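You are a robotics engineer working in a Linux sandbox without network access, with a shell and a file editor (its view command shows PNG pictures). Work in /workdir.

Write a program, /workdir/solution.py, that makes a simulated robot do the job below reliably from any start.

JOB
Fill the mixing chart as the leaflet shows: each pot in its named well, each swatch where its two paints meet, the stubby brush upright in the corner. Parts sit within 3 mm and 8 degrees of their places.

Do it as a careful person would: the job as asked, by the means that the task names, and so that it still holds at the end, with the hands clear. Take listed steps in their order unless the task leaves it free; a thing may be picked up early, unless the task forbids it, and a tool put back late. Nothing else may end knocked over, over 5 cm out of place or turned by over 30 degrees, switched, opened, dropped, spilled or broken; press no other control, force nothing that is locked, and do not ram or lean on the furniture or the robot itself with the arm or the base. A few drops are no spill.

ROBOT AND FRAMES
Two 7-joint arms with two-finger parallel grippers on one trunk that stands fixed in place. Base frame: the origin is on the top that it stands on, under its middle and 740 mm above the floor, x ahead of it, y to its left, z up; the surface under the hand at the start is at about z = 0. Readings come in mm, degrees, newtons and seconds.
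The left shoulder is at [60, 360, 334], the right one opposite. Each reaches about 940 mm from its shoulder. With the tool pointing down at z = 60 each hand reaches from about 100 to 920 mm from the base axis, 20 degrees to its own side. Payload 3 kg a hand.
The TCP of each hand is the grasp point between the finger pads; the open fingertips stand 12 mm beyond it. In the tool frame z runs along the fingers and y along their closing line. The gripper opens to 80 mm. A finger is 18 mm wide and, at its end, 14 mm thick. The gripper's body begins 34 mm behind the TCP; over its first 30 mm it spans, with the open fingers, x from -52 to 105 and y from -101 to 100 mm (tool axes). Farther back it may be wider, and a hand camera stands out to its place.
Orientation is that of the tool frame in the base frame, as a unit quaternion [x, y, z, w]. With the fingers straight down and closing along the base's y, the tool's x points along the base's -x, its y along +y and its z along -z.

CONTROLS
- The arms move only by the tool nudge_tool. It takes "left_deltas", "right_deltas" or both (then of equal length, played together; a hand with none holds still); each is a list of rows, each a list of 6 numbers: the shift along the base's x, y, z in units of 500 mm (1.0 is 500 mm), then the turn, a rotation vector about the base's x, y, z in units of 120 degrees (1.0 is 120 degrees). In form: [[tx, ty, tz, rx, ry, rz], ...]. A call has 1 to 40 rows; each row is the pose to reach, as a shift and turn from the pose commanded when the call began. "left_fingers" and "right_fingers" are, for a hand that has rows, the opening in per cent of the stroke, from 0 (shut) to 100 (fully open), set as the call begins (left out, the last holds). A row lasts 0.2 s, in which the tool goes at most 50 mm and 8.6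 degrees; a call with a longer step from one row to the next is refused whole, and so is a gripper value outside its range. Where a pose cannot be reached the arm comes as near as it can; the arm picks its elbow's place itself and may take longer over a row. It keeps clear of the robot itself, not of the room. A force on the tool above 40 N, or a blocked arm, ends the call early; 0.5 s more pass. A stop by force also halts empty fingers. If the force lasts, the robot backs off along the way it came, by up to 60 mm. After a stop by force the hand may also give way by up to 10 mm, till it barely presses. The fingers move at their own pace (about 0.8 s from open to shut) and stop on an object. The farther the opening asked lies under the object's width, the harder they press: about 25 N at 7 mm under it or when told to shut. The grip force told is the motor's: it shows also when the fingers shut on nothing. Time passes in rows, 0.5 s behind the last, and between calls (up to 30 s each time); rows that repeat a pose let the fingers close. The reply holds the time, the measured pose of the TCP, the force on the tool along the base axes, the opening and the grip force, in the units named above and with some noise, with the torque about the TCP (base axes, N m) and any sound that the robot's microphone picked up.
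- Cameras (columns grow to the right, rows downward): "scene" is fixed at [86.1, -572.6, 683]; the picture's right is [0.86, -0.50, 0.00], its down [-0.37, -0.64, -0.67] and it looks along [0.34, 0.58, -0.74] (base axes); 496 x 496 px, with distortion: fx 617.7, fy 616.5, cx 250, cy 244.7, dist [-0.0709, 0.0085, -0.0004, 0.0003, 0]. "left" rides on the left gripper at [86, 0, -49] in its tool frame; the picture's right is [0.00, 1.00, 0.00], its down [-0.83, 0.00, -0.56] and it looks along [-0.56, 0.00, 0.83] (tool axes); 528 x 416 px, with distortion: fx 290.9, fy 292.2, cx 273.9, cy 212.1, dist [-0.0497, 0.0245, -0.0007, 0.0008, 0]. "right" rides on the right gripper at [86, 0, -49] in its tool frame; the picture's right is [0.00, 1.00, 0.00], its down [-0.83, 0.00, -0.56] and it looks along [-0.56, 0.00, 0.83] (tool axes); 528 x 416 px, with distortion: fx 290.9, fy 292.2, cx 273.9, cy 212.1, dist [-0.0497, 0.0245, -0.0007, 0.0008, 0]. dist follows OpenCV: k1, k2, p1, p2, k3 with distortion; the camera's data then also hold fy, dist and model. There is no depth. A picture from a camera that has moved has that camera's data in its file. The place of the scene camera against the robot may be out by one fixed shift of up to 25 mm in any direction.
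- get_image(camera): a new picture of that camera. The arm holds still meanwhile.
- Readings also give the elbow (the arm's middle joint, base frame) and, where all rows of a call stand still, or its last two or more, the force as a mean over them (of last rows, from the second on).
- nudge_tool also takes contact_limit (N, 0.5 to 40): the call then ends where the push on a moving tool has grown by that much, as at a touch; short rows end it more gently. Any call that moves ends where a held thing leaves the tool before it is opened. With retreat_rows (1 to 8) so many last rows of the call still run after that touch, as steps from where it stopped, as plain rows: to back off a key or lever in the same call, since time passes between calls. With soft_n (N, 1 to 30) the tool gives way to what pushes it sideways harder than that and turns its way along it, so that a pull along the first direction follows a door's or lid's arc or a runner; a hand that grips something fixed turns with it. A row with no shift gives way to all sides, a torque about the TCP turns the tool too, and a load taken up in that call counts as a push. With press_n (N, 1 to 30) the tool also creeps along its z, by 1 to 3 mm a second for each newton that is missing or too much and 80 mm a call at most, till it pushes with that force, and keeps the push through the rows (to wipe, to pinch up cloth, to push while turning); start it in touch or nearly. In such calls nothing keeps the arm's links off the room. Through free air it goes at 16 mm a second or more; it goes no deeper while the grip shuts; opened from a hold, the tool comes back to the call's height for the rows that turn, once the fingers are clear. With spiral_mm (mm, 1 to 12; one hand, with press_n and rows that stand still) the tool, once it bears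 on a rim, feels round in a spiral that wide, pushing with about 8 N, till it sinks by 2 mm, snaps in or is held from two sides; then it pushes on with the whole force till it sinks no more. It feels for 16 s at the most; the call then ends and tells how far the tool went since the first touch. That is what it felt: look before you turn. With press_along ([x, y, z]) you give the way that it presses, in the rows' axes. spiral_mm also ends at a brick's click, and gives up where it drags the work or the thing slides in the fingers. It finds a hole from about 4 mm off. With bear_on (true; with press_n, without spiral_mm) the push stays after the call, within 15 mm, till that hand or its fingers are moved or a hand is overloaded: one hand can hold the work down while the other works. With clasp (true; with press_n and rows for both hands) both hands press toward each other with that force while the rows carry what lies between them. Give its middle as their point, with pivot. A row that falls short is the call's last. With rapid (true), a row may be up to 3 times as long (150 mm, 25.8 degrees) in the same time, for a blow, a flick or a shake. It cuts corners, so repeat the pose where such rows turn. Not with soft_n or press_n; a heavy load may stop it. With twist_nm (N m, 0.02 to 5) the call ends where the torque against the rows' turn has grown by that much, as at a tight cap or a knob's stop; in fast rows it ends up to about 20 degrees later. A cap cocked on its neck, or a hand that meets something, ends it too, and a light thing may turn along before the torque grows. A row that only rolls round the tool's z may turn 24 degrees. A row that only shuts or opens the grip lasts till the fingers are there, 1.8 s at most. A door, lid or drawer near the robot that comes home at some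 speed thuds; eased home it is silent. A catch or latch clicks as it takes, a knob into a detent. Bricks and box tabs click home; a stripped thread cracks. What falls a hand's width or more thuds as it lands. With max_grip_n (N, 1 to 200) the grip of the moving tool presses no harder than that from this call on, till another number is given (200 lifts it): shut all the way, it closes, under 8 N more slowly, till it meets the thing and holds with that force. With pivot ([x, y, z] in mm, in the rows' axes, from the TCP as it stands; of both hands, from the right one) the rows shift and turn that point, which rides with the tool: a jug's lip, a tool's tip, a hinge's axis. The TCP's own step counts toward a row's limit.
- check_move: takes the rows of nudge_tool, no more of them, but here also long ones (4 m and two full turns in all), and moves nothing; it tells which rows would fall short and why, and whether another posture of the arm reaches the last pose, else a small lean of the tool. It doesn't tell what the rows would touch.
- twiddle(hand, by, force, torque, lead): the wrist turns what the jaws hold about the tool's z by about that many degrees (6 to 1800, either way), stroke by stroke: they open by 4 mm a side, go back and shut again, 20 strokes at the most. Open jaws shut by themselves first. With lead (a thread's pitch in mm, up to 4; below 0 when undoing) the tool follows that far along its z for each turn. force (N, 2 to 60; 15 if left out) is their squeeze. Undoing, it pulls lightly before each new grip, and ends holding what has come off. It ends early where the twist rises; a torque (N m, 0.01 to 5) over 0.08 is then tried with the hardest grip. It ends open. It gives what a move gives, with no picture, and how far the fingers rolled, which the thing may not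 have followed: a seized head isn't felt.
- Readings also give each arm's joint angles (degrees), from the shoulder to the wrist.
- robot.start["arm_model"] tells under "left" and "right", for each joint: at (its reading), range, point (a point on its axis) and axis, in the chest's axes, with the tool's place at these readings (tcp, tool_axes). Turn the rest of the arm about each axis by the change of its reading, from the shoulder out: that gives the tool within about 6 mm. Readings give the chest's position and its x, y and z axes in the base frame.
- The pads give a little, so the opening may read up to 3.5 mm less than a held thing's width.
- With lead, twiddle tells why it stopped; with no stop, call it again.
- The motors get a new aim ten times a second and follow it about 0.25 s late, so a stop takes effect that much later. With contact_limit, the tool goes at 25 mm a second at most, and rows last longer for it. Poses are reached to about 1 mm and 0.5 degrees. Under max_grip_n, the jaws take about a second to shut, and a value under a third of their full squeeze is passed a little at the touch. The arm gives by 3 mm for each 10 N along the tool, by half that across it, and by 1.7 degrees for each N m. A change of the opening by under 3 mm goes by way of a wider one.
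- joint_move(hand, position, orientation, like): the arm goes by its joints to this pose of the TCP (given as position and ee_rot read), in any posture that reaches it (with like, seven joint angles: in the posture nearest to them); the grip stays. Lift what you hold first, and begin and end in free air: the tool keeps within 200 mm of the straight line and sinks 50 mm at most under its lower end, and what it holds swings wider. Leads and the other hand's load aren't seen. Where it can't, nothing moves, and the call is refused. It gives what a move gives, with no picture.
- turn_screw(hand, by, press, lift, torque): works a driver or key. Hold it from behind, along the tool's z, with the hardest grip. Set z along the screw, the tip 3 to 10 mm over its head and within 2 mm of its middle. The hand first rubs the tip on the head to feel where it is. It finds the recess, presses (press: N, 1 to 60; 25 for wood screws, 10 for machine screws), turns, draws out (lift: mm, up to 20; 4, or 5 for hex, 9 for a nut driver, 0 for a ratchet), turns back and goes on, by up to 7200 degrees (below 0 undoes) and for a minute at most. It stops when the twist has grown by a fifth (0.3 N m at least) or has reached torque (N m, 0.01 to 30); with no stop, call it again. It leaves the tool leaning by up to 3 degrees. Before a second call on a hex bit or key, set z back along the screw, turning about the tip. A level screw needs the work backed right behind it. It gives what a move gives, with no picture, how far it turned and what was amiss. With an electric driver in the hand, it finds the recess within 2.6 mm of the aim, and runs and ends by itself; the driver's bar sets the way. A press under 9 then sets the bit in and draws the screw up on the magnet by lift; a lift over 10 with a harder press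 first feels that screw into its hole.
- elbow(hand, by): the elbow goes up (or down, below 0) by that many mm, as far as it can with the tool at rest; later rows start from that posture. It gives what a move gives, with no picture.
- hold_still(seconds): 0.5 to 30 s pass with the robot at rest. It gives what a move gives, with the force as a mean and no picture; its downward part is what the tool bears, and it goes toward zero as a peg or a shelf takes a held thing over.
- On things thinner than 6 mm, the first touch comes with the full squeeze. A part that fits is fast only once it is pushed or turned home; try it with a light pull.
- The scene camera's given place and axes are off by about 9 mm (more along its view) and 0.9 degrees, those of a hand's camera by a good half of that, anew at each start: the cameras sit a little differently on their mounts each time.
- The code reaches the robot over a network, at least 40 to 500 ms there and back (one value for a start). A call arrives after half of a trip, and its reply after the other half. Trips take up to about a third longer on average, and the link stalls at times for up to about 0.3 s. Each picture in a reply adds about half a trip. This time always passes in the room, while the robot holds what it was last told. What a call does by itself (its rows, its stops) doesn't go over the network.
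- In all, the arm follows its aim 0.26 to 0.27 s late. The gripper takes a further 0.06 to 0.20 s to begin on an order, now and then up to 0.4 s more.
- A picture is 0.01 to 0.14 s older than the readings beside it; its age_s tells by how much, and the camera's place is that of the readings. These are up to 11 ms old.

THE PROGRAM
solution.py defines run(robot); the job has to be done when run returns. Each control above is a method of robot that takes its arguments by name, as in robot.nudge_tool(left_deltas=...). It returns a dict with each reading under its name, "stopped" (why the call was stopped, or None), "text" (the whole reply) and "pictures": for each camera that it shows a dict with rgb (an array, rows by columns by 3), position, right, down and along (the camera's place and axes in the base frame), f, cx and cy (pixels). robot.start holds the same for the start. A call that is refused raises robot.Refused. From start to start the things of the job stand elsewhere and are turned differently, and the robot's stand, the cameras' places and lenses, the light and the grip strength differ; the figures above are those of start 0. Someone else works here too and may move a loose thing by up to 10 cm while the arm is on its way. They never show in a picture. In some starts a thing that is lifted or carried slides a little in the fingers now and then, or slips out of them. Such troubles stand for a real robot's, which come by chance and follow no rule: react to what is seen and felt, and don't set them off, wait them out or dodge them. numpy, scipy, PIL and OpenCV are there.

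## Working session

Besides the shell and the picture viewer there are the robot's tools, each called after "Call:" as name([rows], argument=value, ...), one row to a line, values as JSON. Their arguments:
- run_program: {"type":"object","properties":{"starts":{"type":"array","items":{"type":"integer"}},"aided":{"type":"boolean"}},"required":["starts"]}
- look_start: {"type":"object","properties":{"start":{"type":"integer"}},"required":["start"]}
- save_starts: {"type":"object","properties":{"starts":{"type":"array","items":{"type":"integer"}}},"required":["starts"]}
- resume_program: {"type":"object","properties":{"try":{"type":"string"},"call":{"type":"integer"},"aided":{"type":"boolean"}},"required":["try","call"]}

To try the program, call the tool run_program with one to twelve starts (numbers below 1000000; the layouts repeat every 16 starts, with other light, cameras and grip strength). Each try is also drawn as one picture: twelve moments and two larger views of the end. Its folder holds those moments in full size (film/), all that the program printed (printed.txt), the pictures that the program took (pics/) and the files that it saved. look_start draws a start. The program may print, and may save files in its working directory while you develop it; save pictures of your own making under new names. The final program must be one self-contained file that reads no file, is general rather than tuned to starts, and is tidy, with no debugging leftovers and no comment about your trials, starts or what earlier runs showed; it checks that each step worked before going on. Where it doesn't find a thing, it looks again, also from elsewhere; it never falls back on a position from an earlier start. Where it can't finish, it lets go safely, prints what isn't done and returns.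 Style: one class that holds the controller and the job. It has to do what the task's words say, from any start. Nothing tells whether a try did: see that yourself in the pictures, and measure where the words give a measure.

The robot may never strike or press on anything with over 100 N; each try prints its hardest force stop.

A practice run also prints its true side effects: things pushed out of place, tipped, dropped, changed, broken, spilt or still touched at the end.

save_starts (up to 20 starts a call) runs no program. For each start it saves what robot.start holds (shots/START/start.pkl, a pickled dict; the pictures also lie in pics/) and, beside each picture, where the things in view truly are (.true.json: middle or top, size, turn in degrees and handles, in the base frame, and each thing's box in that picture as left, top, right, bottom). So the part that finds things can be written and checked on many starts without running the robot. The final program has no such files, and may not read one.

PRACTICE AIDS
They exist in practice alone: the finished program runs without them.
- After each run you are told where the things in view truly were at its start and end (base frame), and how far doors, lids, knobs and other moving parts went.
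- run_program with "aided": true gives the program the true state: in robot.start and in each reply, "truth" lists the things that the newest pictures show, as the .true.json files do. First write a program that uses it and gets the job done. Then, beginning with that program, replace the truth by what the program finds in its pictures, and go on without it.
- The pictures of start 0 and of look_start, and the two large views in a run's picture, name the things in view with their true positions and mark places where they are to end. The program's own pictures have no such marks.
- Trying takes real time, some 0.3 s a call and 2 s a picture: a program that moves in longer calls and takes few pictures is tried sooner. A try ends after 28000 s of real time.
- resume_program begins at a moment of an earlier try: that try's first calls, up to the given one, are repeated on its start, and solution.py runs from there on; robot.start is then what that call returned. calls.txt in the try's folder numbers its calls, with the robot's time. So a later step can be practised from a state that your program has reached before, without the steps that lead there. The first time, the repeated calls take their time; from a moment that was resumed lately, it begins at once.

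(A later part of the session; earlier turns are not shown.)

```bash
cd /workdir; sed -n 138,175p src/f_job.py; echo ------; cat src/d_world.py
```

```text
            turns += [(0, slope)] * int(abs(slope) > 6)
            offsets = np.unique(np.clip(shifts, *max(length / 2 - 11, 4.5) * np.array([-1, 1])))
            lifts = (0, 5) if standing and len(shifts) > 1 else (0,)
            for tilt, (skew, roll), shift, lift, gap in product(tilts, turns, offsets, lifts, gaps):
                square = pose(points[tilt] + UP * lift) @ axes @ pose((shift, 0, 0))
                load = Record(name=name, width=width, grip=inv(square @ pose(pitch=tilt)) @ frame, sure=True)
                cost = 0.5 * abs(tilt) + 0.7 * abs(slope) + 0.3 * abs(roll) + 2 * (abs(skew) + abs(shift) + lift)
                options.append(Record(tool=square @ pose(roll=roll) @ pose(yaw=skew, pitch=tilt), load=load,
                                      opening=width + gap + 16 * bool(skew), cost=cost + 3 * (16 - gap)))
        return options

    def free_spots(self, hand, name):
        """Open places on the table, near a part and in easy reach, where it could be taken up again in any way."""
        points, solids, spots = self.table_points(30), self.solids(name)[1:], []
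        feet = {side: norm((points - model["point"][0])[:, :2], axis=1) for side, model in self.models.items()}
        merit = 3 * np.minimum(self.distance(points + UP * 10, solids), 65)
        merit += np.minimum(self.distance(points + UP * 70, solids), 150)
        merit += np.minimum(points[:, 1] - self.table_edge, 100) + np.minimum(points[:, 0], 220)
        merit += np.minimum(np.minimum(*feet.values()), 260) - np.maximum(feet[hand], 560)
        merit -= 0.1 * norm(points - self.frames[name][:3, 3], axis=1)
        for _ in range(4):
            spots.append(points[merit.argmax()])
            merit[norm(points - spots[-1], axis=1) < 65] = -np.inf
        return spots

    def choose(self, hand, load, frames, costs, start):
        """The cheapest of the frames at which the hand can leave its load, or None."""
        tools, solids = frames @ inv(load.grip), self.solids(load.name)
        strains, postures = self.postures(hand, tools, self.hand_spheres(load.width + 8), solids, HOVER)
        totals = costs + strains + 0.08 * abs(postures - start).sum(1)
        best = totals.argmin()
        goal = Record(frame=frames[best], joints=postures[best], cost=totals[best], final=not np.any(costs))
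        return goal if goal.cost < np.inf else None

    def layover(self, hand, load, start):
        """Where to set a part down for a new grasp: turned toward upright if it can be, else flat, else as it is."""
        kind, loose = PARTS[load.name][0], pose(-self.frames[load.name][:3, 3]) @ self.frames[load.name]
        frame = self.settled(kind, loose)
------
    # ---- What stands where ----

    def fixtures(self):
        """The room and the robot's own stand, with the leaflet and the board once they are found."""
        solids = [block((-2000, -2000, -100), (2000, 2000, 0)),
                  block((self.walls[0], -2000, 0), (3000, 2000, 2000), pad=self.margin),
                  block((-2000, self.walls[1], 0), (2000, 3000, 2000), pad=self.margin + 5),
                  block((-50, -50, 0), (50, 50, 90), radius=50, pad=4),
                  block((-100, -28, 85), (74, 28, 132), pad=4),
                  solid(pose((-55, 0, 475), pitch=-9), (36, 36, 720), radius=18, pad=10)]
        for y in (model["point"][0][1] for model in self.models.values()):
            solids += [block((-94, y - 96, 0), (134, y + 96, 28), radius=72, pad=2),
                       block((-80, y - 72, 0), (130, y + 72, 140), radius=70, pad=2),
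                       block((-5, y - 65, 140), (125, y + 65, 400), radius=65, pad=2)]
        if self.leaflet is not None:
            solids.append(solid(self.leaflet @ pose((0, LEAFLET[1] / 2, -75)), (*LEAFLET, 150), pad=self.margin - 4))
        else:
            solids.append(block((400, -2000, 0), (3000, 2000, 285)))
        if self.board is not None:
            solids.append(solid(raised(self.board, -BOARD[2] / 2), BOARD + (5, 5, 0)))
        return solids

    def solids(self, but=None):
        """The fixtures and all known parts except one."""
        return self.fixtures() + [self.body_of(name, frame) for name, frame in self.frames.items() if name != but]

    @staticmethod
    def body_of(name, frame):
        kind = PARTS[name][0]
        return solid(frame, SIZE[kind], SIZE[kind][0] / 2 * (kind in RINGS), pad=1.5)

    def slot(self, name, yaws=0):
        """The frame of a part that sits in its place."""
        kind, place, _ = PARTS[name]
        return self.board @ pose((*place, SIZE[kind][2] / 2 - DEPTH), yaws)

    def seated(self, name):
        if name not in self.frames:
            return False
        local, limit = inv(self.slot(name)) @ self.frames[name], np.cos(np.radians(5))
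        square = PARTS[name][0] in RINGS or abs(local[0, 0]) > limit
        return norm(local[:3, 3]) < 2.5 and local[2, 2] > limit and square

    def vacant(self, name):
        """Whether no other part lies in or across a part's place."""
        others = [self.body_of(other, frame) for other, frame in self.frames.items() if other != name]
        return self.distance(apply(self.slot(name), self.skins[PARTS[name][0]][0] * 0.9), others).min() > 0

    @staticmethod
    def lowest(kind, frames):
        """The height of a part's lowest point."""
        upward = abs(frames[..., 2, :3])
        if kind in RINGS:
            upward = upward * (0, 0, 1) + norm(upward[..., :2], axis=-1, keepdims=True) * (1, 0, 0)
        return frames[..., 2, 3] - upward @ SIZE[kind] / 2

    def settled(self, kind, frame):
        """The frame in which a part comes to rest on the table from there."""
        up = np.eye(3)[abs(frame[2, :3]).argmax()] if kind == "swatch" or abs(frame[2, 2]) > 0.7 else (1, 1, 0)
        turn = Rotation.align_vectors([UP], [frame[:3, :3] @ (frame[2, :3] * up)])[0].as_rotvec(degrees=True)
        frame = moved(frame, np.r_[0, 0, 0, turn])
        return raised(frame, -self.lowest(kind, frame))

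    def over_board(self, points, border=0.0):
        return (abs(apply(inv(self.board), np.atleast_2d(points))[:, :2]) < BOARD[:2] / 2 + border).all(1)

    def move_board(self, seen):
        """Takes the board to be where it was seen, together with all that lies on it."""
        board = pose((*seen[:2, 3], BOARD[2]), bearing(seen[:3, 0]))
        for name, frame in self.frames.items():
            if self.over_board(frame[:3, 3]):
                self.frames[name] = board @ inv(self.board) @ frame
        self.board = board

    def table_points(self, gap):
        points = grid(np.arange(30, self.walls[0] - 10, gap), np.arange(self.walls[1] - 20, -700, -gap), 0)
        return points[points[:, 1] > self.table_edge]

    def tiles(self, near, reach):
        """Points around which a part may lie, on the table and on the board, the nearest first."""
        points = self.table_points(36)
        points = np.vstack([points[~self.over_board(points, -15)], points[self.over_board(points, 15)] + UP * BOARD[2]])
        distances = norm((points - near)[:, :2], axis=1)
        return points[np.argsort(distances)[:np.count_nonzero(distances < reach)]]

    def colour_costs(self, kind, frames, views, solids):
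        """How ill each name's colours suit each frame, whatever the shade and the sheen; 0 is a perfect match."""
        names = [name for name in PARTS if PARTS[name][0] == kind]
        points, normals, colours = self.skins[kind]
        colours = np.where(np.isnan(colours), np.array([PARTS[name][2] for name in names])[:, None], colours)
        shade, sheen = grid(span(2.5, 0.5), (0, 0.04, 0.1, 0.2, 0.35)).T
        total, count = np.zeros((len(names), len(frames))), np.full(len(frames), 1e-6)
        for view in views:
            table = self.table_points(25)
            table = table[self.visible(view, table + UP, solids)]
            table = table[np.argsort(norm(table - frames[0, :3, 3], axis=1))[:80]]
            if len(table) < 10:
                continue
            grey = np.median(self.sample(view.light, self.project(view, table[None]))[0], 0)
            for i, frame in enumerate(frames):
                spots, outs = apply(frame, points), normals @ frame[:3, :3].T
                facing = (unit(view.frame[:3, 3] - spots) * outs).sum(1)
                use = (facing > 0.3) & self.visible(view, spots, solids)
                if use.any():
                    seen = self.sample(view.light, self.project(view, spots[None, use]))[0] / grey
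                    level = np.maximum(outs[use, 2:], 0)
                    gain = (0.4 + 0.6 * level) * np.exp(shade * (0.4 - 0.25 * level))
                    expected = colours[:, use, None] * gain[..., None] + sheen[:, None]
                    misfit = (np.log((expected + 0.1) / (seen[:, None] + 0.1)) ** 2).sum(-1) / 0.15 ** 2
                    total[:, i] += np.log1p((misfit + 0.5 * shade ** 2 + 3 * sheen).min(-1)) @ facing[use]
                    count[i] += facing[use].sum()
        return dict(zip(names, (total + 9e-6) / count))

    def rests(self, kind, tumbled):
        """Stacks of ways a part can lie on the plane z = 0, flat or at any lean, as far as its outline tells."""
        if tumbled:
            step, rolls = {"swatch": (15, np.arange(0, 90, 15)), "pot": (15, 0), "brush": (7.5, 0)}[kind]
            stacks = [pose((0, 0, 0), *grid(np.arange(0, 360, step), np.arange(0, 91, step), rolls).T)]
        else:
            stacks = [pose(yaw=np.arange(0, 180, 10) if kind == "swatch" else [0]),
                      pose(yaw=np.arange(0, 180, 6 if kind == "brush" else 12), pitch=90)]
        return [pose(np.outer(-self.lowest(kind, frames), UP)) @ frames for frames in stacks]

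    def identify(self, kind, frame, views, solids):
        """Fits a part near a frame, tells by its colours which way up it is, and rates how sure the find is."""
        frame, _ = self.refine(kind, frame, views, solids)
        frames = frame @ pose(roll=np.arange(0, 360, 180 if kind in RINGS else 90))
        frames[:, 2, 3] += self.lowest(kind, frame) - self.lowest(kind, frames)
        costs = self.colour_costs(kind, frames, views, solids)
        least = np.min(list(costs.values()), 0)
        best = np.argmin(least + 0.25 * (frames[:, 2, 2] < 0.9))
        frame, support = self.refine(kind, frames[best], views, solids)
        return [Record(name=name, frame=frame, merit=support - 0.15 * cost[best] - 0.05 * (frame[2, 2] < 0.9))
                for name, cost in costs.items() if cost[best] < min(least[best] + 0.6, 3.2)]

    def views_of(self, point, views, solids, count):
        probes = point + grid((-12, 12), (-12, 12), 0)
        shown = [self.visible(view, probes, solids).mean() for view in views]
        order = np.argsort([norm(view.frame[:3, 3] - point) * (2 - share) for view, share in zip(views, shown)])
        return [views[i] for i in order if shown[i] > 0][:count]

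    def clutter(self, tile, views):
        """How much outline that is neither known nor a straight line the views show around a point of the table."""
        solids = [solid(body.frame, 2 * body.half + 6) for body in self.solids()]
        probes, amounts = tile + grid(span(30, 2), span(30, 2), 15), []
        for view in self.views_of(tile + UP * 20, views, self.fixtures(), 2):
            field = self.sample(self.edge_field(view, 1), self.project(view, probes[None]))[0]
            field *= self.visible(view, probes, solids)[:, None]
            amounts.append(norm(field, axis=1).mean() - norm(field.mean(0)))
        return max(amounts, default=0)

    def has_room(self, kind, frame):
        return self.distance(apply(frame, self.skins[kind][0] * 0.5) + 5 * UP, self.solids()).min() > 0

    def scan(self, views, tiles, least, tumbled=False):
        """Looks for the parts that are not known within the tiles, and takes finds of at least that merit."""
        finds, gap = [], 4 if tumbled else 3

        def accept(bar):
            for find in sorted(finds, key=lambda entry: -entry.merit):
                if find.merit > bar and find.name not in self.frames and self.has_room(PARTS[find.name][0], find.frame):
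                    self.frames[find.name] = find.frame
                    self.lost.pop(find.name, None)

        for tile in tiles:
            wanted = sorted({PARTS[name][0] for name in PARTS if name not in self.frames})
            if not wanted or self.clutter(tile, views) < 0.04:
                continue
            solids = self.solids()
            seen = self.views_of(tile + UP * 20, views, solids, 3)
            heights = 0 if tile[2] == 0 else (12, 6, 0, -4, -DEPTH) if tumbled else (0, -DEPTH)
            shifts = grid(span(21, gap), span(21, gap), heights)
            for kind, frames in ((kind, frames) for kind in wanted for frames in self.rests(kind, tumbled)):
                frame, support = self.search(kind, pose(tile) @ frames, seen[:2 + tumbled], solids, shifts, 0.57 * gap)
                if support > 0.3 and self.has_room(kind, frame):
                    finds += self.identify(kind, frame, seen, solids)
            accept(0.45)
        accept(least)

    def lose(self, name):
        self.lost[name] = self.frames.pop(name)[:3, 3]

    def track(self, name, views, least):
        """Fits a part anew; it counts as lost if it isn't about where it was, or has left its place on the chart."""
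        kind, old, solids, seated = PARTS[name][0], self.frames[name], self.solids(name), self.seated(name)
        turns = span(16, 4) if kind == "swatch" or old[2, 2] < 0.9 else [0]
        frames = pose(old[:3, 3], turns) @ pose(-old[:3, 3]) @ old
        frame = old if seated else self.search(kind, frames, views, solids, grid(span(6, 1), span(6, 1), 0))[0]
        self.frames[name], support = self.refine(kind, frame, views, solids)
        if support < least or (seated and not self.seated(name)):
            self.lose(name)
        elif seated:
            self.frames[name] = old

    def review(self, views, needed=(), least=0.45):
        """Checks the needed parts, and all loose ones that the views show well."""
        for name, frame in list(self.frames.items()):
            near = [view for view in views if norm(view.frame[:3, 3] - frame[:3, 3]) < 300]
            if name in needed:
                self.track(name, views, least)
            elif not self.seated(name):
                if self.support(PARTS[name][0], frame[None], near, self.solids(name))[1] > 50:
                    self.track(name, near, 0.25)

    def sort_names(self, views):
        """Deals out the names of the known parts anew where their colours, taken together, clearly ask for it."""
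        table = np.full((len(self.frames), len(PARTS)), 99.0)
        for row, (name, frame) in zip(table, self.frames.items()):
            solids = self.solids(name)
            seen = self.views_of(frame[:3, 3] + UP * 20, views, solids, 3)
            for other, cost in self.colour_costs(PARTS[name][0], frame[None], seen, solids).items():
                row[list(PARTS).index(other)] = cost.item() - 0.5 * (other == name)
        self.frames = dict(zip((list(PARTS)[i] for i in linear_sum_assignment(table)[1]), self.frames.values()))

    @staticmethod
    def distance(points, solids):
        """From each point to the nearest of the solids, less its pad."""
        nearest = np.full(points.shape[:-1], np.inf)
        for body in solids:
            local = abs((points - body.frame[:3, 3]) @ body.frame[:3, :3]) - body.half
            x, y, z = local[..., 0] + body.radius, local[..., 1] + body.radius, local[..., 2]
            flat = np.hypot(np.maximum(x, 0), np.maximum(y, 0)) + np.minimum(np.maximum(x, y), 0) - body.radius
            gap = np.hypot(np.maximum(flat, 0), np.maximum(z, 0)) + np.minimum(np.maximum(flat, z), 0)
            nearest = np.minimum(nearest, gap - body.pad)
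        return nearest

    def spot_leaflet(self, views):
        """The leaflet's frame, sought behind the board, or None."""
        u, v, yaw = grid(span(168, 12), np.arange(120, 300, 9), span(12, 4)).T
        frames = raised(self.board, LEDGE - BOARD[2]) @ pose(np.c_[u, v, 0 * u], yaw, 0, 90 - LEAN)
        frame, _ = self.search("leaflet", frames, views, [], np.zeros((1, 3)), grain=7)
        frames = pose(frame[:3, 3], span(3, 1)) @ pose(-frame[:3, 3]) @ frame
        frame, _ = self.search("leaflet", frames, views, [], grid(span(14, 2), span(14, 2), 0), grain=3)
        frame, support = self.fit("leaflet", frame, views, [], (9, 9, 1, 1, 1, 3))
        return frame if support > 0.45 else None

    def spot_line(self, views, frames):
        """The first of the frames at which a long straight edge runs along the table, or None."""
        solids = self.fixtures()[3:]
        support = self.support("wall", frames, views, solids, grain=3)[0][:, 0]
        found = np.flatnonzero(support > max(0.2, 0.6 * support.max()))
        return frames[found[0], :3, 3] if len(found) else None
```

```bash
cd /workdir; cat src/e_motion.py; cat src/z_debug.py src/z_final.py
```

```text
    # ---- Arms ----

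    def call(self, control, **arguments):
        """Runs one control, keeps its readings and tells why it was stopped, if it was."""
        self.state.update(getattr(self.robot, control)(**arguments))
        if self.load:
            name, width = self.load.name, self.load.width
            self.frames[name] = self.tool(self.active) @ self.load.grip
            if self.state[self.active + "_width"] < 12:
                self.load, self.aim = None, self.tool(self.active)
                self.lose(name)
                self.set_fingers(width)
                raise RuntimeError(f"the {name} slipped out of the fingers")
        return self.state["stopped"]

    def tool(self, hand):
        frame = pose(self.state[hand + "_position"])
        frame[:3, :3] = Rotation.from_quat(self.state[hand + "_ee_rot"]).as_matrix()
        return frame

    def joints(self, hand):
        return np.array(self.state[hand + "_joint angles"], float)

    def forward(self, hand, joints):
        """For rows of joint angles: the tool's frames, and each joint's axis and a point on it."""
        model, axes, pivots = self.models[hand], [], []
        frames = pose(np.tile(self.state["chest position"], (len(joints), 1)))
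        for axis, point, angle in zip(unit(model["axis"]), model["point"], np.radians(joints - model["at"]).T):
            axes.append(frames[:, :3, :3] @ axis)
            pivots.append(frames[:, :3, :3] @ point + frames[:, :3, 3])
            cross, angle = np.cross(np.eye(3), axis), angle[:, None, None]
            frames[:, :3, :3] = frames[:, :3, :3] @ (np.eye(3) + np.sin(angle) * cross
                                                     + (1 - np.cos(angle)) * (cross @ cross))
            frames[:, :3, 3] = pivots[-1] - frames[:, :3, :3] @ point
        tool = pose(model["tcp"])
        tool[:3, :3] = Rotation.from_matrix(model["tool_axes"].T).as_matrix()
        return frames @ tool, np.stack(axes, 1), np.stack(pivots, 1)

    def inverse(self, hand, goals, seeds, rounds=30):
        """Joint angles that reach the goals, close to the seeds and off the limits, and which goals they do reach."""
        low, high = self.models[hand]["range"].T
        joints, scale = seeds.copy(), np.repeat([1 / 300, np.pi / 180], 3)
        for left in range(rounds, -1, -1):
            frames, axes, pivots = self.forward(hand, joints)
            errors = between(frames, goals) * scale
            if not left:
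                return joints, norm(errors, axis=1) < 0.005
            rates = np.dstack([np.cross(axes, frames[:, None, :3, 3] - pivots) / 300, axes])
            ease = 0.15 * (seeds - joints) * [0, 0, 1, 0, 0.5, 0, 0]
            ease = np.radians(ease + 0.5 * (np.clip(joints, low + 20, high - 20) - joints)) * (left > 6)
            errors -= (ease[:, None] @ rates)[:, 0]
            spread = rates.transpose(0, 2, 1) @ rates + 1e-3 * np.eye(6)
            step = np.degrees((rates @ np.linalg.solve(spread, errors[..., None]))[..., 0] + ease)
            joints = np.clip(joints + step / np.maximum(1, abs(step).max(1, keepdims=True) / 25), low + 4, high - 4)

    def seeds(self, hand, goals, swing=0):
        """Elbow-up postures that face the goals, with the elbow swung aside and the hand turned their way."""
        model, joints = self.models[hand], np.tile([0.0, 0, swing, 0, 0, 60, -45], (len(goals), 1))
        wrists = goals[:, :3, 3] - 207 * goals[:, :3, 2] - model["point"][0]
        joints[:, 0] = bearing(wrists.T) * np.sign(model["axis"][0, 2]) - swing
        joints[:, 1], joints[:, 3] = 10, 130
        frames, axes, _ = self.forward(hand, joints)
        twist = np.degrees(np.arctan2((np.cross(frames[:, :3, 1], goals[:, :3, 1]) * axes[:, 6]).sum(1),
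                                      (frames[:, :3, 1] * goals[:, :3, 1]).sum(1)))
        joints[:, 6] += twist
        return joints

    def arm_spheres(self, hand, joints):
        """Middles and radii of balls that enclose the arm between shoulder and hand."""
        _, axes, pivots = self.forward(hand, joints)
        shoulder, upper, elbow, wrist = (pivots[:, i] for i in (1, 2, 3, 4))
        forearm = axes[:, 4] * np.sign(((elbow - wrist) * axes[:, 4]).sum(1, keepdims=True))
        balls = [(0.4 * shoulder + 0.6 * upper, 65), (0.1 * shoulder + 0.9 * upper, 70), (pivots[:, 6], 52)]
        balls += [(wrist + forearm * length, 62) for length in (0, 80, 160, 240, 320)]
        for side in (-1, 1):
            balls += [(elbow + side * 50 * axes[:, 3], 65), (wrist + side * 70 * axes[:, 5], 55),
                      (wrist + side * 65 * axes[:, 5] + 90 * forearm, 45)]
        return np.stack([middle for middle, _ in balls], 1), np.array([radius for _, radius in balls])

    def hand_spheres(self, width, load=None):
        """Middles, in the tool's frame, and radii of balls on the hand, its camera and what it holds."""
        groups = [(grid((-7, 7), (-1, 1), z) * (1, width / 2 + out, 1), 2)
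                  for z, out in ((10, 2), (10, 12), (-6, 2), (-6, 12.5), (-18, 19), (-28, 24))]
        groups += [(grid(span(18, 12), span(96, 16), -39), 5), (grid(0, span(78, 26), (-62, -98, -132)), 25),
                   (grid((-48, -32), (-12, 12), (-52, -84)), 4), (grid((40, 65), 0, -92), 12),
                   (grid(95, 0, -70), 23), (grid(0, 0, (-150, -195)), 46)]
        if load:
            kind = PARTS[load.name][0]
            hull = self.shapes[kind][0][::3]
            groups.append((apply(load.grip, hull - np.sign(hull) * 1.5), 0.5))
        return np.vstack([points for points, _ in groups]), np.concatenate([[r] * len(p) for p, r in groups])

    def other_arm(self, hand):
        """The other arm as solids, where it stands or, if it is out, where it will be parked."""
        other, = set(HANDS) - {hand}
        joints = self.home(other)[1] if other == self.active else self.joints(other)
        middles, radii = self.arm_spheres(other, joints[None])
        wrist = solid(self.forward(other, joints[None])[0][0] @ pose((30, 0, -90)), (170, 205, 205), pad=10)
        return [wrist] + [solid(pose(p), [2 * r] * 3, r, pad=5) for p, r in zip(middles[0], radii)]

    def hand_room(self, frames, spheres, solids):
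        return (self.distance(apply(frames, spheres[0]), solids) - spheres[1]).min(-1)

    def arm_room(self, hand, joints):
        """The arm's distance from the room and the other arm, or the hand's from the zones around the arms' feet."""
        middles, radii = self.arm_spheres(hand, joints)
        zones = [solid(pose(model["point"][0] * (1, 1, 0)), (2 * radius, 2 * radius, 2 * top), radius)
                 for side, model in self.models.items() for radius, top in ((109, 147), (100, 400 * (side != hand)))]
        guards = np.array([(0, -80, -60), (0, 0, -60), (0, 80, -60), (86, 0, -49)]), np.array([50, 50, 50, 3])
        return np.minimum((self.distance(middles, self.fixtures() + self.other_arm(hand)) - radii).min(-1),
                          self.hand_room(self.forward(hand, joints)[0], guards, zones))

    def postures(self, hand, goals, spheres, solids, lift=0.0):
        """For each goal of the tool: a cost (inf if it can't be had) and the joint angles lift above it."""
        costs, postures = np.full(len(goals), np.inf), np.zeros((len(goals), 7))
        low, high = self.models[hand]["range"].T
        solids = solids + self.other_arm(hand)
        room = np.min([self.hand_room(raised(goals, h), spheres, solids) for h in {0, lift / 2, lift}], 0)
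        for swing in (0, -45, 45):
            todo = np.flatnonzero((room > 0) & (costs > 40))
            if len(todo):
                lower, good = self.inverse(hand, goals[todo], self.seeds(hand, goals[todo], swing))
                upper, also = self.inverse(hand, raised(goals[todo], lift), lower, 6 if lift else 0)
                gap = np.minimum(self.arm_room(hand, lower), self.arm_room(hand, upper))
                strain = np.maximum(16 - np.minimum(lower - low, high - lower), 0).sum(1)
                cost = 3 * strain + np.maximum(20 - gap, 0) + 0.1 * abs(lower[:, 1:6] - (0, 0, 120, 0, 60)).sum(1)
                for where in (frame for side, frame in self.shunned if side == hand):
                    apart = norm(between(raised(goals[todo], lift), where).reshape(-1, 2, 3), axis=-1)
                    cost += (apart[:, 0] < 30) * (30 + 200 * (apart[:, 1] < 14))
                better = good & also & (gap > 0) & (cost < costs[todo])
                costs[todo[better]], postures[todo[better]] = cost[better], upper[better]
        return costs, postures

    def home(self, hand):
        """Where an arm waits, high over its own side: the tool's frame and the joint angles."""
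        goal = pose([(340, 370 * HANDS[hand], 470)]) @ DOWN
        return goal[0], self.inverse(hand, goal, self.seeds(hand, goal))[0][0]

    def route(self, hand, goal, joints, barred):
        """Postures that lead to the goal by moves straight in the joints: low, direct, clear and not barred."""
        start, here = self.joints(hand), self.tool(hand)
        spheres = self.hand_spheres(self.state[hand + "_width"], self.load)
        solids = self.solids(self.load and self.load.name) + self.other_arm(hand)

        def room(path):
            return np.minimum(self.hand_room(self.forward(hand, path)[0], spheres, solids), self.arm_room(hand, path))

        def clear(i, j):
            shares = np.linspace(0, 1, int(abs(nodes[j] - nodes[i]).max() / 1.5) + 3)[:, None]
            path = nodes[i] + shares * (nodes[j] - nodes[i])
            gaps, out = room(path), np.minimum(abs(path - start).max(1), abs(path - joints).max(1))
            return (gaps > np.minimum(least + 0.5 * out, 10)).all()

        nodes, least = np.array([start, joints]), min(room(np.array([start, joints])).min(), 0) - 1
        if not barred and clear(0, 1):
            return nodes[1:]
        shares, lifts, outs = grid((0, 0.5, 1), (0, 45, 120, 260), (0, 1)).T
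        vias = np.array([moved(here, share * between(here, goal)) for share in shares])
        vias[:, :3, 3] += np.outer(lifts, UP) + np.outer(outs, (1, 1, 0)) * 0.4 * ((340, 0, 0) - vias[:, :3, 3])
        vias, good = self.inverse(hand, vias, start + shares[:, None] * (joints - start))
        vias = np.vstack([vias[good], self.home(hand)[1]])
        nodes = np.vstack([nodes, vias[room(vias) > 10]])
        heights = self.forward(hand, nodes)[0][:, 2, 3]
        lengths = norm((nodes[:, None] - nodes) * (1, 1, 1, 1, 0.6, 0.6, 0.3), axis=-1) + 10
        lengths += 0.1 * np.maximum(heights[:, None], heights)
        for one, other in barred:
            lengths[np.ix_(abs(nodes - one).max(1) < 18, abs(nodes - other).max(1) < 18)] = 0
        checked = set()
        while True:
            before, chain = dijkstra(lengths, indices=0, return_predecessors=True)[1], [1]
            if before[1] < 0:
                raise RuntimeError("no clear way for the arm")
            while chain[0]:
                chain.insert(0, before[chain[0]])
            for pair in zip(chain, chain[1:]):
                if pair not in checked and not clear(*pair):
                    lengths[pair] = 0
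                    break
                checked.add(pair)
            else:
                return nodes[chain[1:]]

    def note_aim(self, goal, stopped):
        """Keeps track of the pose last commanded, from which the next rows count: the joints stick a little."""
        miss = between(goal, self.tool(self.active))
        gains = np.where(abs(miss) > 1.8, 1, 0.25)
        gains[2] = 1 if stopped else gains[2]
        self.aim = moved(goal, miss * gains)

    def swing(self, hand, goal, like):
        """One move straight in the joints."""
        stopped = self.call("joint_move", hand=hand, position=goal[:3, 3].tolist(), like=like.tolist(),
                            orientation=Rotation.from_matrix(goal[:3, :3]).as_quat().tolist())
        self.note_aim(goal, stopped)
        if stopped:
            raise RuntimeError(f"the {hand} arm was stopped on its way")

    def follow(self, hand, goal, joints):
        """Goes to the goal by a clear route, and by another one where the robot refuses a leg."""
        barred = []
        for _ in range(4):
            try:
                for target in self.route(hand, goal, joints, barred):
                    start = self.joints(hand)
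                    for like in np.linspace(start, target, int(abs(target - start)[:6].max() / 55) + 2)[1:]:
                        self.swing(hand, goal if (like == joints).all() else self.forward(hand, like[None])[0][0], like)
                return
            except self.robot.Refused:
                barred.append((self.joints(hand), target))
        raise RuntimeError(f"the {hand} arm refuses the way")

    def travel(self, hand, goal, joints):
        """Takes the arm through free air to the goal, which is shunned if that fails; the other arm parks first."""
        if self.active not in (None, hand):
            self.park(self.active)
        self.active, load = hand, self.load
        try:
            self.follow(hand, goal, joints)
        except RuntimeError:
            if self.load is load:
                self.shunned.append((hand, goal))
            raise

    def park(self, hand):
        self.travel(hand, *self.home(hand))
        self.active = None

    def nudge(self, rows, **options):
        return self.call("nudge_tool", **{self.active + "_deltas": np.asarray(rows, float).tolist()}, **options)

    def slide(self, goal, pace=25.0, **limits):
        """A short straight move of the tool, by pace mm a row; tells why it was stopped, if it was."""
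        step = between(self.aim, goal)
        count = min(int(max(norm(step[:3]) / pace, norm(step[3:]) / 6)) + 1, 40)
        stopped = self.nudge(np.outer(np.arange(1, count + 1) / count, step / np.repeat([500, 120], 3)), **limits)
        self.note_aim(goal, stopped)
        return stopped

    def set_fingers(self, width):
        self.nudge(np.zeros((3, 6)), **{self.active + "_fingers": min(100.0, 100 * width / STROKE)})

    def look(self):
        self.call("hold_still", seconds=0.5)
        return self.develop(self.active, self.robot.get_image(camera=self.active)["pictures"][self.active])

    def look_at(self, point, distance, yaw=0.0, slant=0.0, hand=None):
        """A list with one view of the point from about that far, slanting toward the bearing yaw, or an empty one."""
        hand = hand or ("left" if point[1] > 150 else "right")
        turns, slants, extras = grid(span(90, 30), span(30, 15), (0, 70, 140)).T
        cameras = pose(point, yaw + turns, -(slant + slants)) @ pose((0, 0, 0), 90, 0, 180)
        goals = cameras @ pose(np.outer(-distance - extras, UP)) @ inv(self.camera)
        order = np.argsort(abs(turns) / 30 + abs(slants) / 12 + extras / 50)
        for batch in np.split(order, [1, 12]):
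            costs, postures = self.postures(hand, goals[batch], self.hand_spheres(STROKE + 30), self.solids())
            for i in np.flatnonzero(costs < 70)[:2]:
                try:
                    self.travel(hand, goals[batch[i]], postures[i])
                except RuntimeError:
                    continue
                if self.state[hand + "_width"] < STROKE - 5:
                    self.set_fingers(STROKE)
                return [self.look()]
        return []

import pickle, time, traceback, copy
np.set_printoptions(precision=2, suppress=True, linewidth=200)
def _d(T):
    return '%s y%.0f t%.0f' % (T[:3, 3].round(1), np.degrees(np.arctan2(-T[0, 1], T[1, 1])), np.degrees(np.arctan2(T[2, 0], -T[2, 2])))
class Debug(MixingChart):
    def __init__(self, robot):
        self.f = open('log.txt', 'w'); self.n = 0; self.t0 = time.time(); self.shots = []; self.events = []; self.pecks = 0; self.sup = None
        super().__init__(robot)
    def log(self, *a):
        print('%4d %6.1f %5.0f' % (self.n, self.state['t'], time.time() - self.t0), *a, file=self.f, flush=True)
    def report(self, t):
        self.log('TROUBLE', t, traceback.format_exc() if isinstance(t, ValueError) else ''); self.events.append('%d:%s' % (self.n, str(t).replace('the ', '').replace(' swatch', '')[:34]))
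    def call(self, control, **a):
        self.n += 1; h = self.active or 'left'; held = self.load and self.load.name
        try: r = super().call(control, **a)
        except self.robot.Refused as e:
            extra = ''
            if control == 'joint_move':
                q = np.array([a['like']]); T = self.forward(h, q)[0]
                extra = (_d(T[0]), q.round(), 'arm', self.arm_room(h, q).round(), 'hand', self.hand_room(T, self.hand_spheres(self.state[h + '_width']), self.fixtures()[3:] + self.other_arm(h)).round())
            self.log('REFUSED', control, h, extra or a, e); raise
        except RuntimeError:
            self.log('SLIP', control, held, _d(self.tool(h)), self.state['stopped']); raise
        if control == 'joint_move':
            q = self.joints(h)[None]
            self.log('  jm', h, _d(self.tool(h)), 'err', norm(self.tool(h)[:3, 3] - a['position']).round(1), 'dq', abs(self.joints(h) - a['like']).max().round(0), self.joints(h).round(), 'w', self.state[h + '_width'], 'arm', self.arm_room(h, q).round(), r or '')
        if r and 'as much as was asked' not in r: self.log('STOP', control, r, self.state[h + '_contact_force'], _d(self.tool(h)))
        if any(w in self.state['text'] for w in ('sound', 'thud', 'click', 'heard')): self.log('SOUND', [l for l in self.state['text'].split('\n') if any(w in l for w in ('sound', 'thud', 'click', 'heard'))])
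        return r
    def slide(self, goal, *a, **k):
        hand = self.active; q = self.joints(hand); r = super().slide(goal, *a, **k)
        self.log('  sl', goal[:3, 3].round(1), 'err', between(goal, self.tool(hand)), k.get('contact_limit', ''), 'F', self.state[hand + '_contact_force'], 'dq', abs(self.joints(hand) - q).max().round(0), 'w', self.state[hand + '_width'], (r or '')[:18])
        if k.get('contact_limit') == 3.5:
            self.pecks += 1; self.log('  peck', ((self.frames[self.load.name] - self._slot)[:3, 3] @ level_axes(goal)), np.array(self.state[hand + '_contact_force']) @ level_axes(goal))
        return r
    def insert(self, slot):
        self._slot = slot; p = self.pecks; r = super().insert(slot); T = self.tool(self.active)
        self.log('INSERT', self.load.name, self.active, r, self.pecks - p, (self.frames[self.load.name] - slot)[:3, 3] @ level_axes(T), _d(T)); return r
    def set_fingers(self, width):
        super().set_fingers(width); hand = self.active; self.log('  fingers', round(width, 1), self.state[hand + '_width'], self.state[hand + '_grip_force'], 'F', self.state[hand + '_contact_force'])
    def develop(self, hand, picture):
        if hasattr(self, 'load'):
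            self.n += 1
            self.shots.append(copy.deepcopy(dict(n=self.n, hand=hand, pic={k: v for k, v in picture.items() if k != 'rgb'}, state={k: v for k, v in self.state.items() if k not in ('pictures', 'truth')},
                 **{k: getattr(self, k) for k in ('fix', 'board', 'leaflet', 'walls', 'table_edge', 'frames', 'lost', 'load', 'active', 'shunned', 'biases', 'aim', 'way_out', 'margin')})))
            self.log('  look', hand, len(self.shots) - 1)
        return super().develop(hand, picture)
    def calibrate(self, s, reach):
        r = super().calibrate(s, reach); self.log('CAL', r, len(s), self.board[:3, 3], bearing(self.board[:3, 0]).round(2), [between(pose(), f) for f in self.fix.values()]); return r
    def measure_room(self, *a):
        super().measure_room(*a); self.log('ROOM', np.round(self.walls), round(self.table_edge), self.leaflet[:3, 3].round())
    def scan(self, *a, **k):
        old = set(self.frames)
        if len(old) == len(PARTS): return
        super().scan(*a, **k)
        self.log('SCAN', a[2:], k, {n: (self.frames[n][:3, 3].round().tolist(), self.frames[n][2, 2].round(2).item()) for n in self.frames if n not in old}, 'missing', [n for n in PARTS if n not in self.frames])
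    def plan(self, name, *a, **k):
        p = super().plan(name, *a, **k)
        self.log('PLAN', name, self.frames[name][:3, 3].round(), self.frames[name][2, :3], p and (p.hand, _d(p.tool), int(p.opening), 'final' if p.final else 'layover', p.aside)); return p
    def refine(self, *a):
        r = super().refine(*a); self.ref = r; return r
    def track(self, name, views, least):
        old = self.frames[name]; seated = self.seated(name); super().track(name, views, least)
        self.log('TRACK' if least > .26 else '  track', name, 'seated' if seated else 'loose', 'ok' if name in self.frames else 'LOST', between(old, self.ref[0]), 'sup %.2f' % self.ref[1])
    def sort_names(self, views):
        old = dict(self.frames); super().sort_names(views)
        ch = [n for n in old if old[n] is not self.frames.get(n)]
        self.log('NAMES', ch)
        if ch: self.events.append('renamed %s' % ch)
    def fit(self, kind, start, *a, **k):
        r = super().fit(kind, start, *a, **k); self.sup = round(r[1], 2); self.fits = getattr(self, 'fits', [])[-3:] + [r]
        return r
    def follow_board(self, views):
        old = self.board
        try: return super().follow_board(views)
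        finally: self.log('BOARD', between(old, self.board)[[0, 1, 5]], self.sup, 'dz %.2f' % (self.fits[-1][0][2, 3] - BOARD[2]))
    def gauge(self, view):
        old = self.frames[self.load.name]; A = np.kron(np.eye(2), level_axes(self.tool(view.hand))); r = super().gauge(view)
        new = self.frames[self.load.name]
        self.log('GAUGE', self.load.name, 'SLID' if r else 'ok' if self.load.sure else 'UNSURE', (between(old, new) @ A).round(1), '%.2f' % self.support(PARTS[self.load.name][0], new[None], [view], [])[0].item())
        if r or not self.load.sure: self.events.append('%d:%s' % (self.n, 'slid' if r else 'unsure'))
        return r
    def pick(self, plan):
        if self.n > 1500: raise SystemError('too many calls')
        super().pick(plan)
        if not self.load.sure: self.events.append('%d:rough' % self.n)
    def seek(self, name, *a):
        self.log('SEEK', name); self.events.append('seek ' + name.replace(' swatch', '')); return super().seek(name, *a)
def run(robot):
    J = Debug(robot)
    try: J.run()
    except Exception: J.log(traceback.format_exc()); print('CRASH', traceback.format_exc()[-300:])
    pickle.dump(J.shots, open('shots.pkl', 'wb'))
    print('calls', J.n, 'real', round(time.time() - J.t0), 'pecks', J.pecks, J.events[:14])
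def run(robot):
    MixingChart(robot).run()
```

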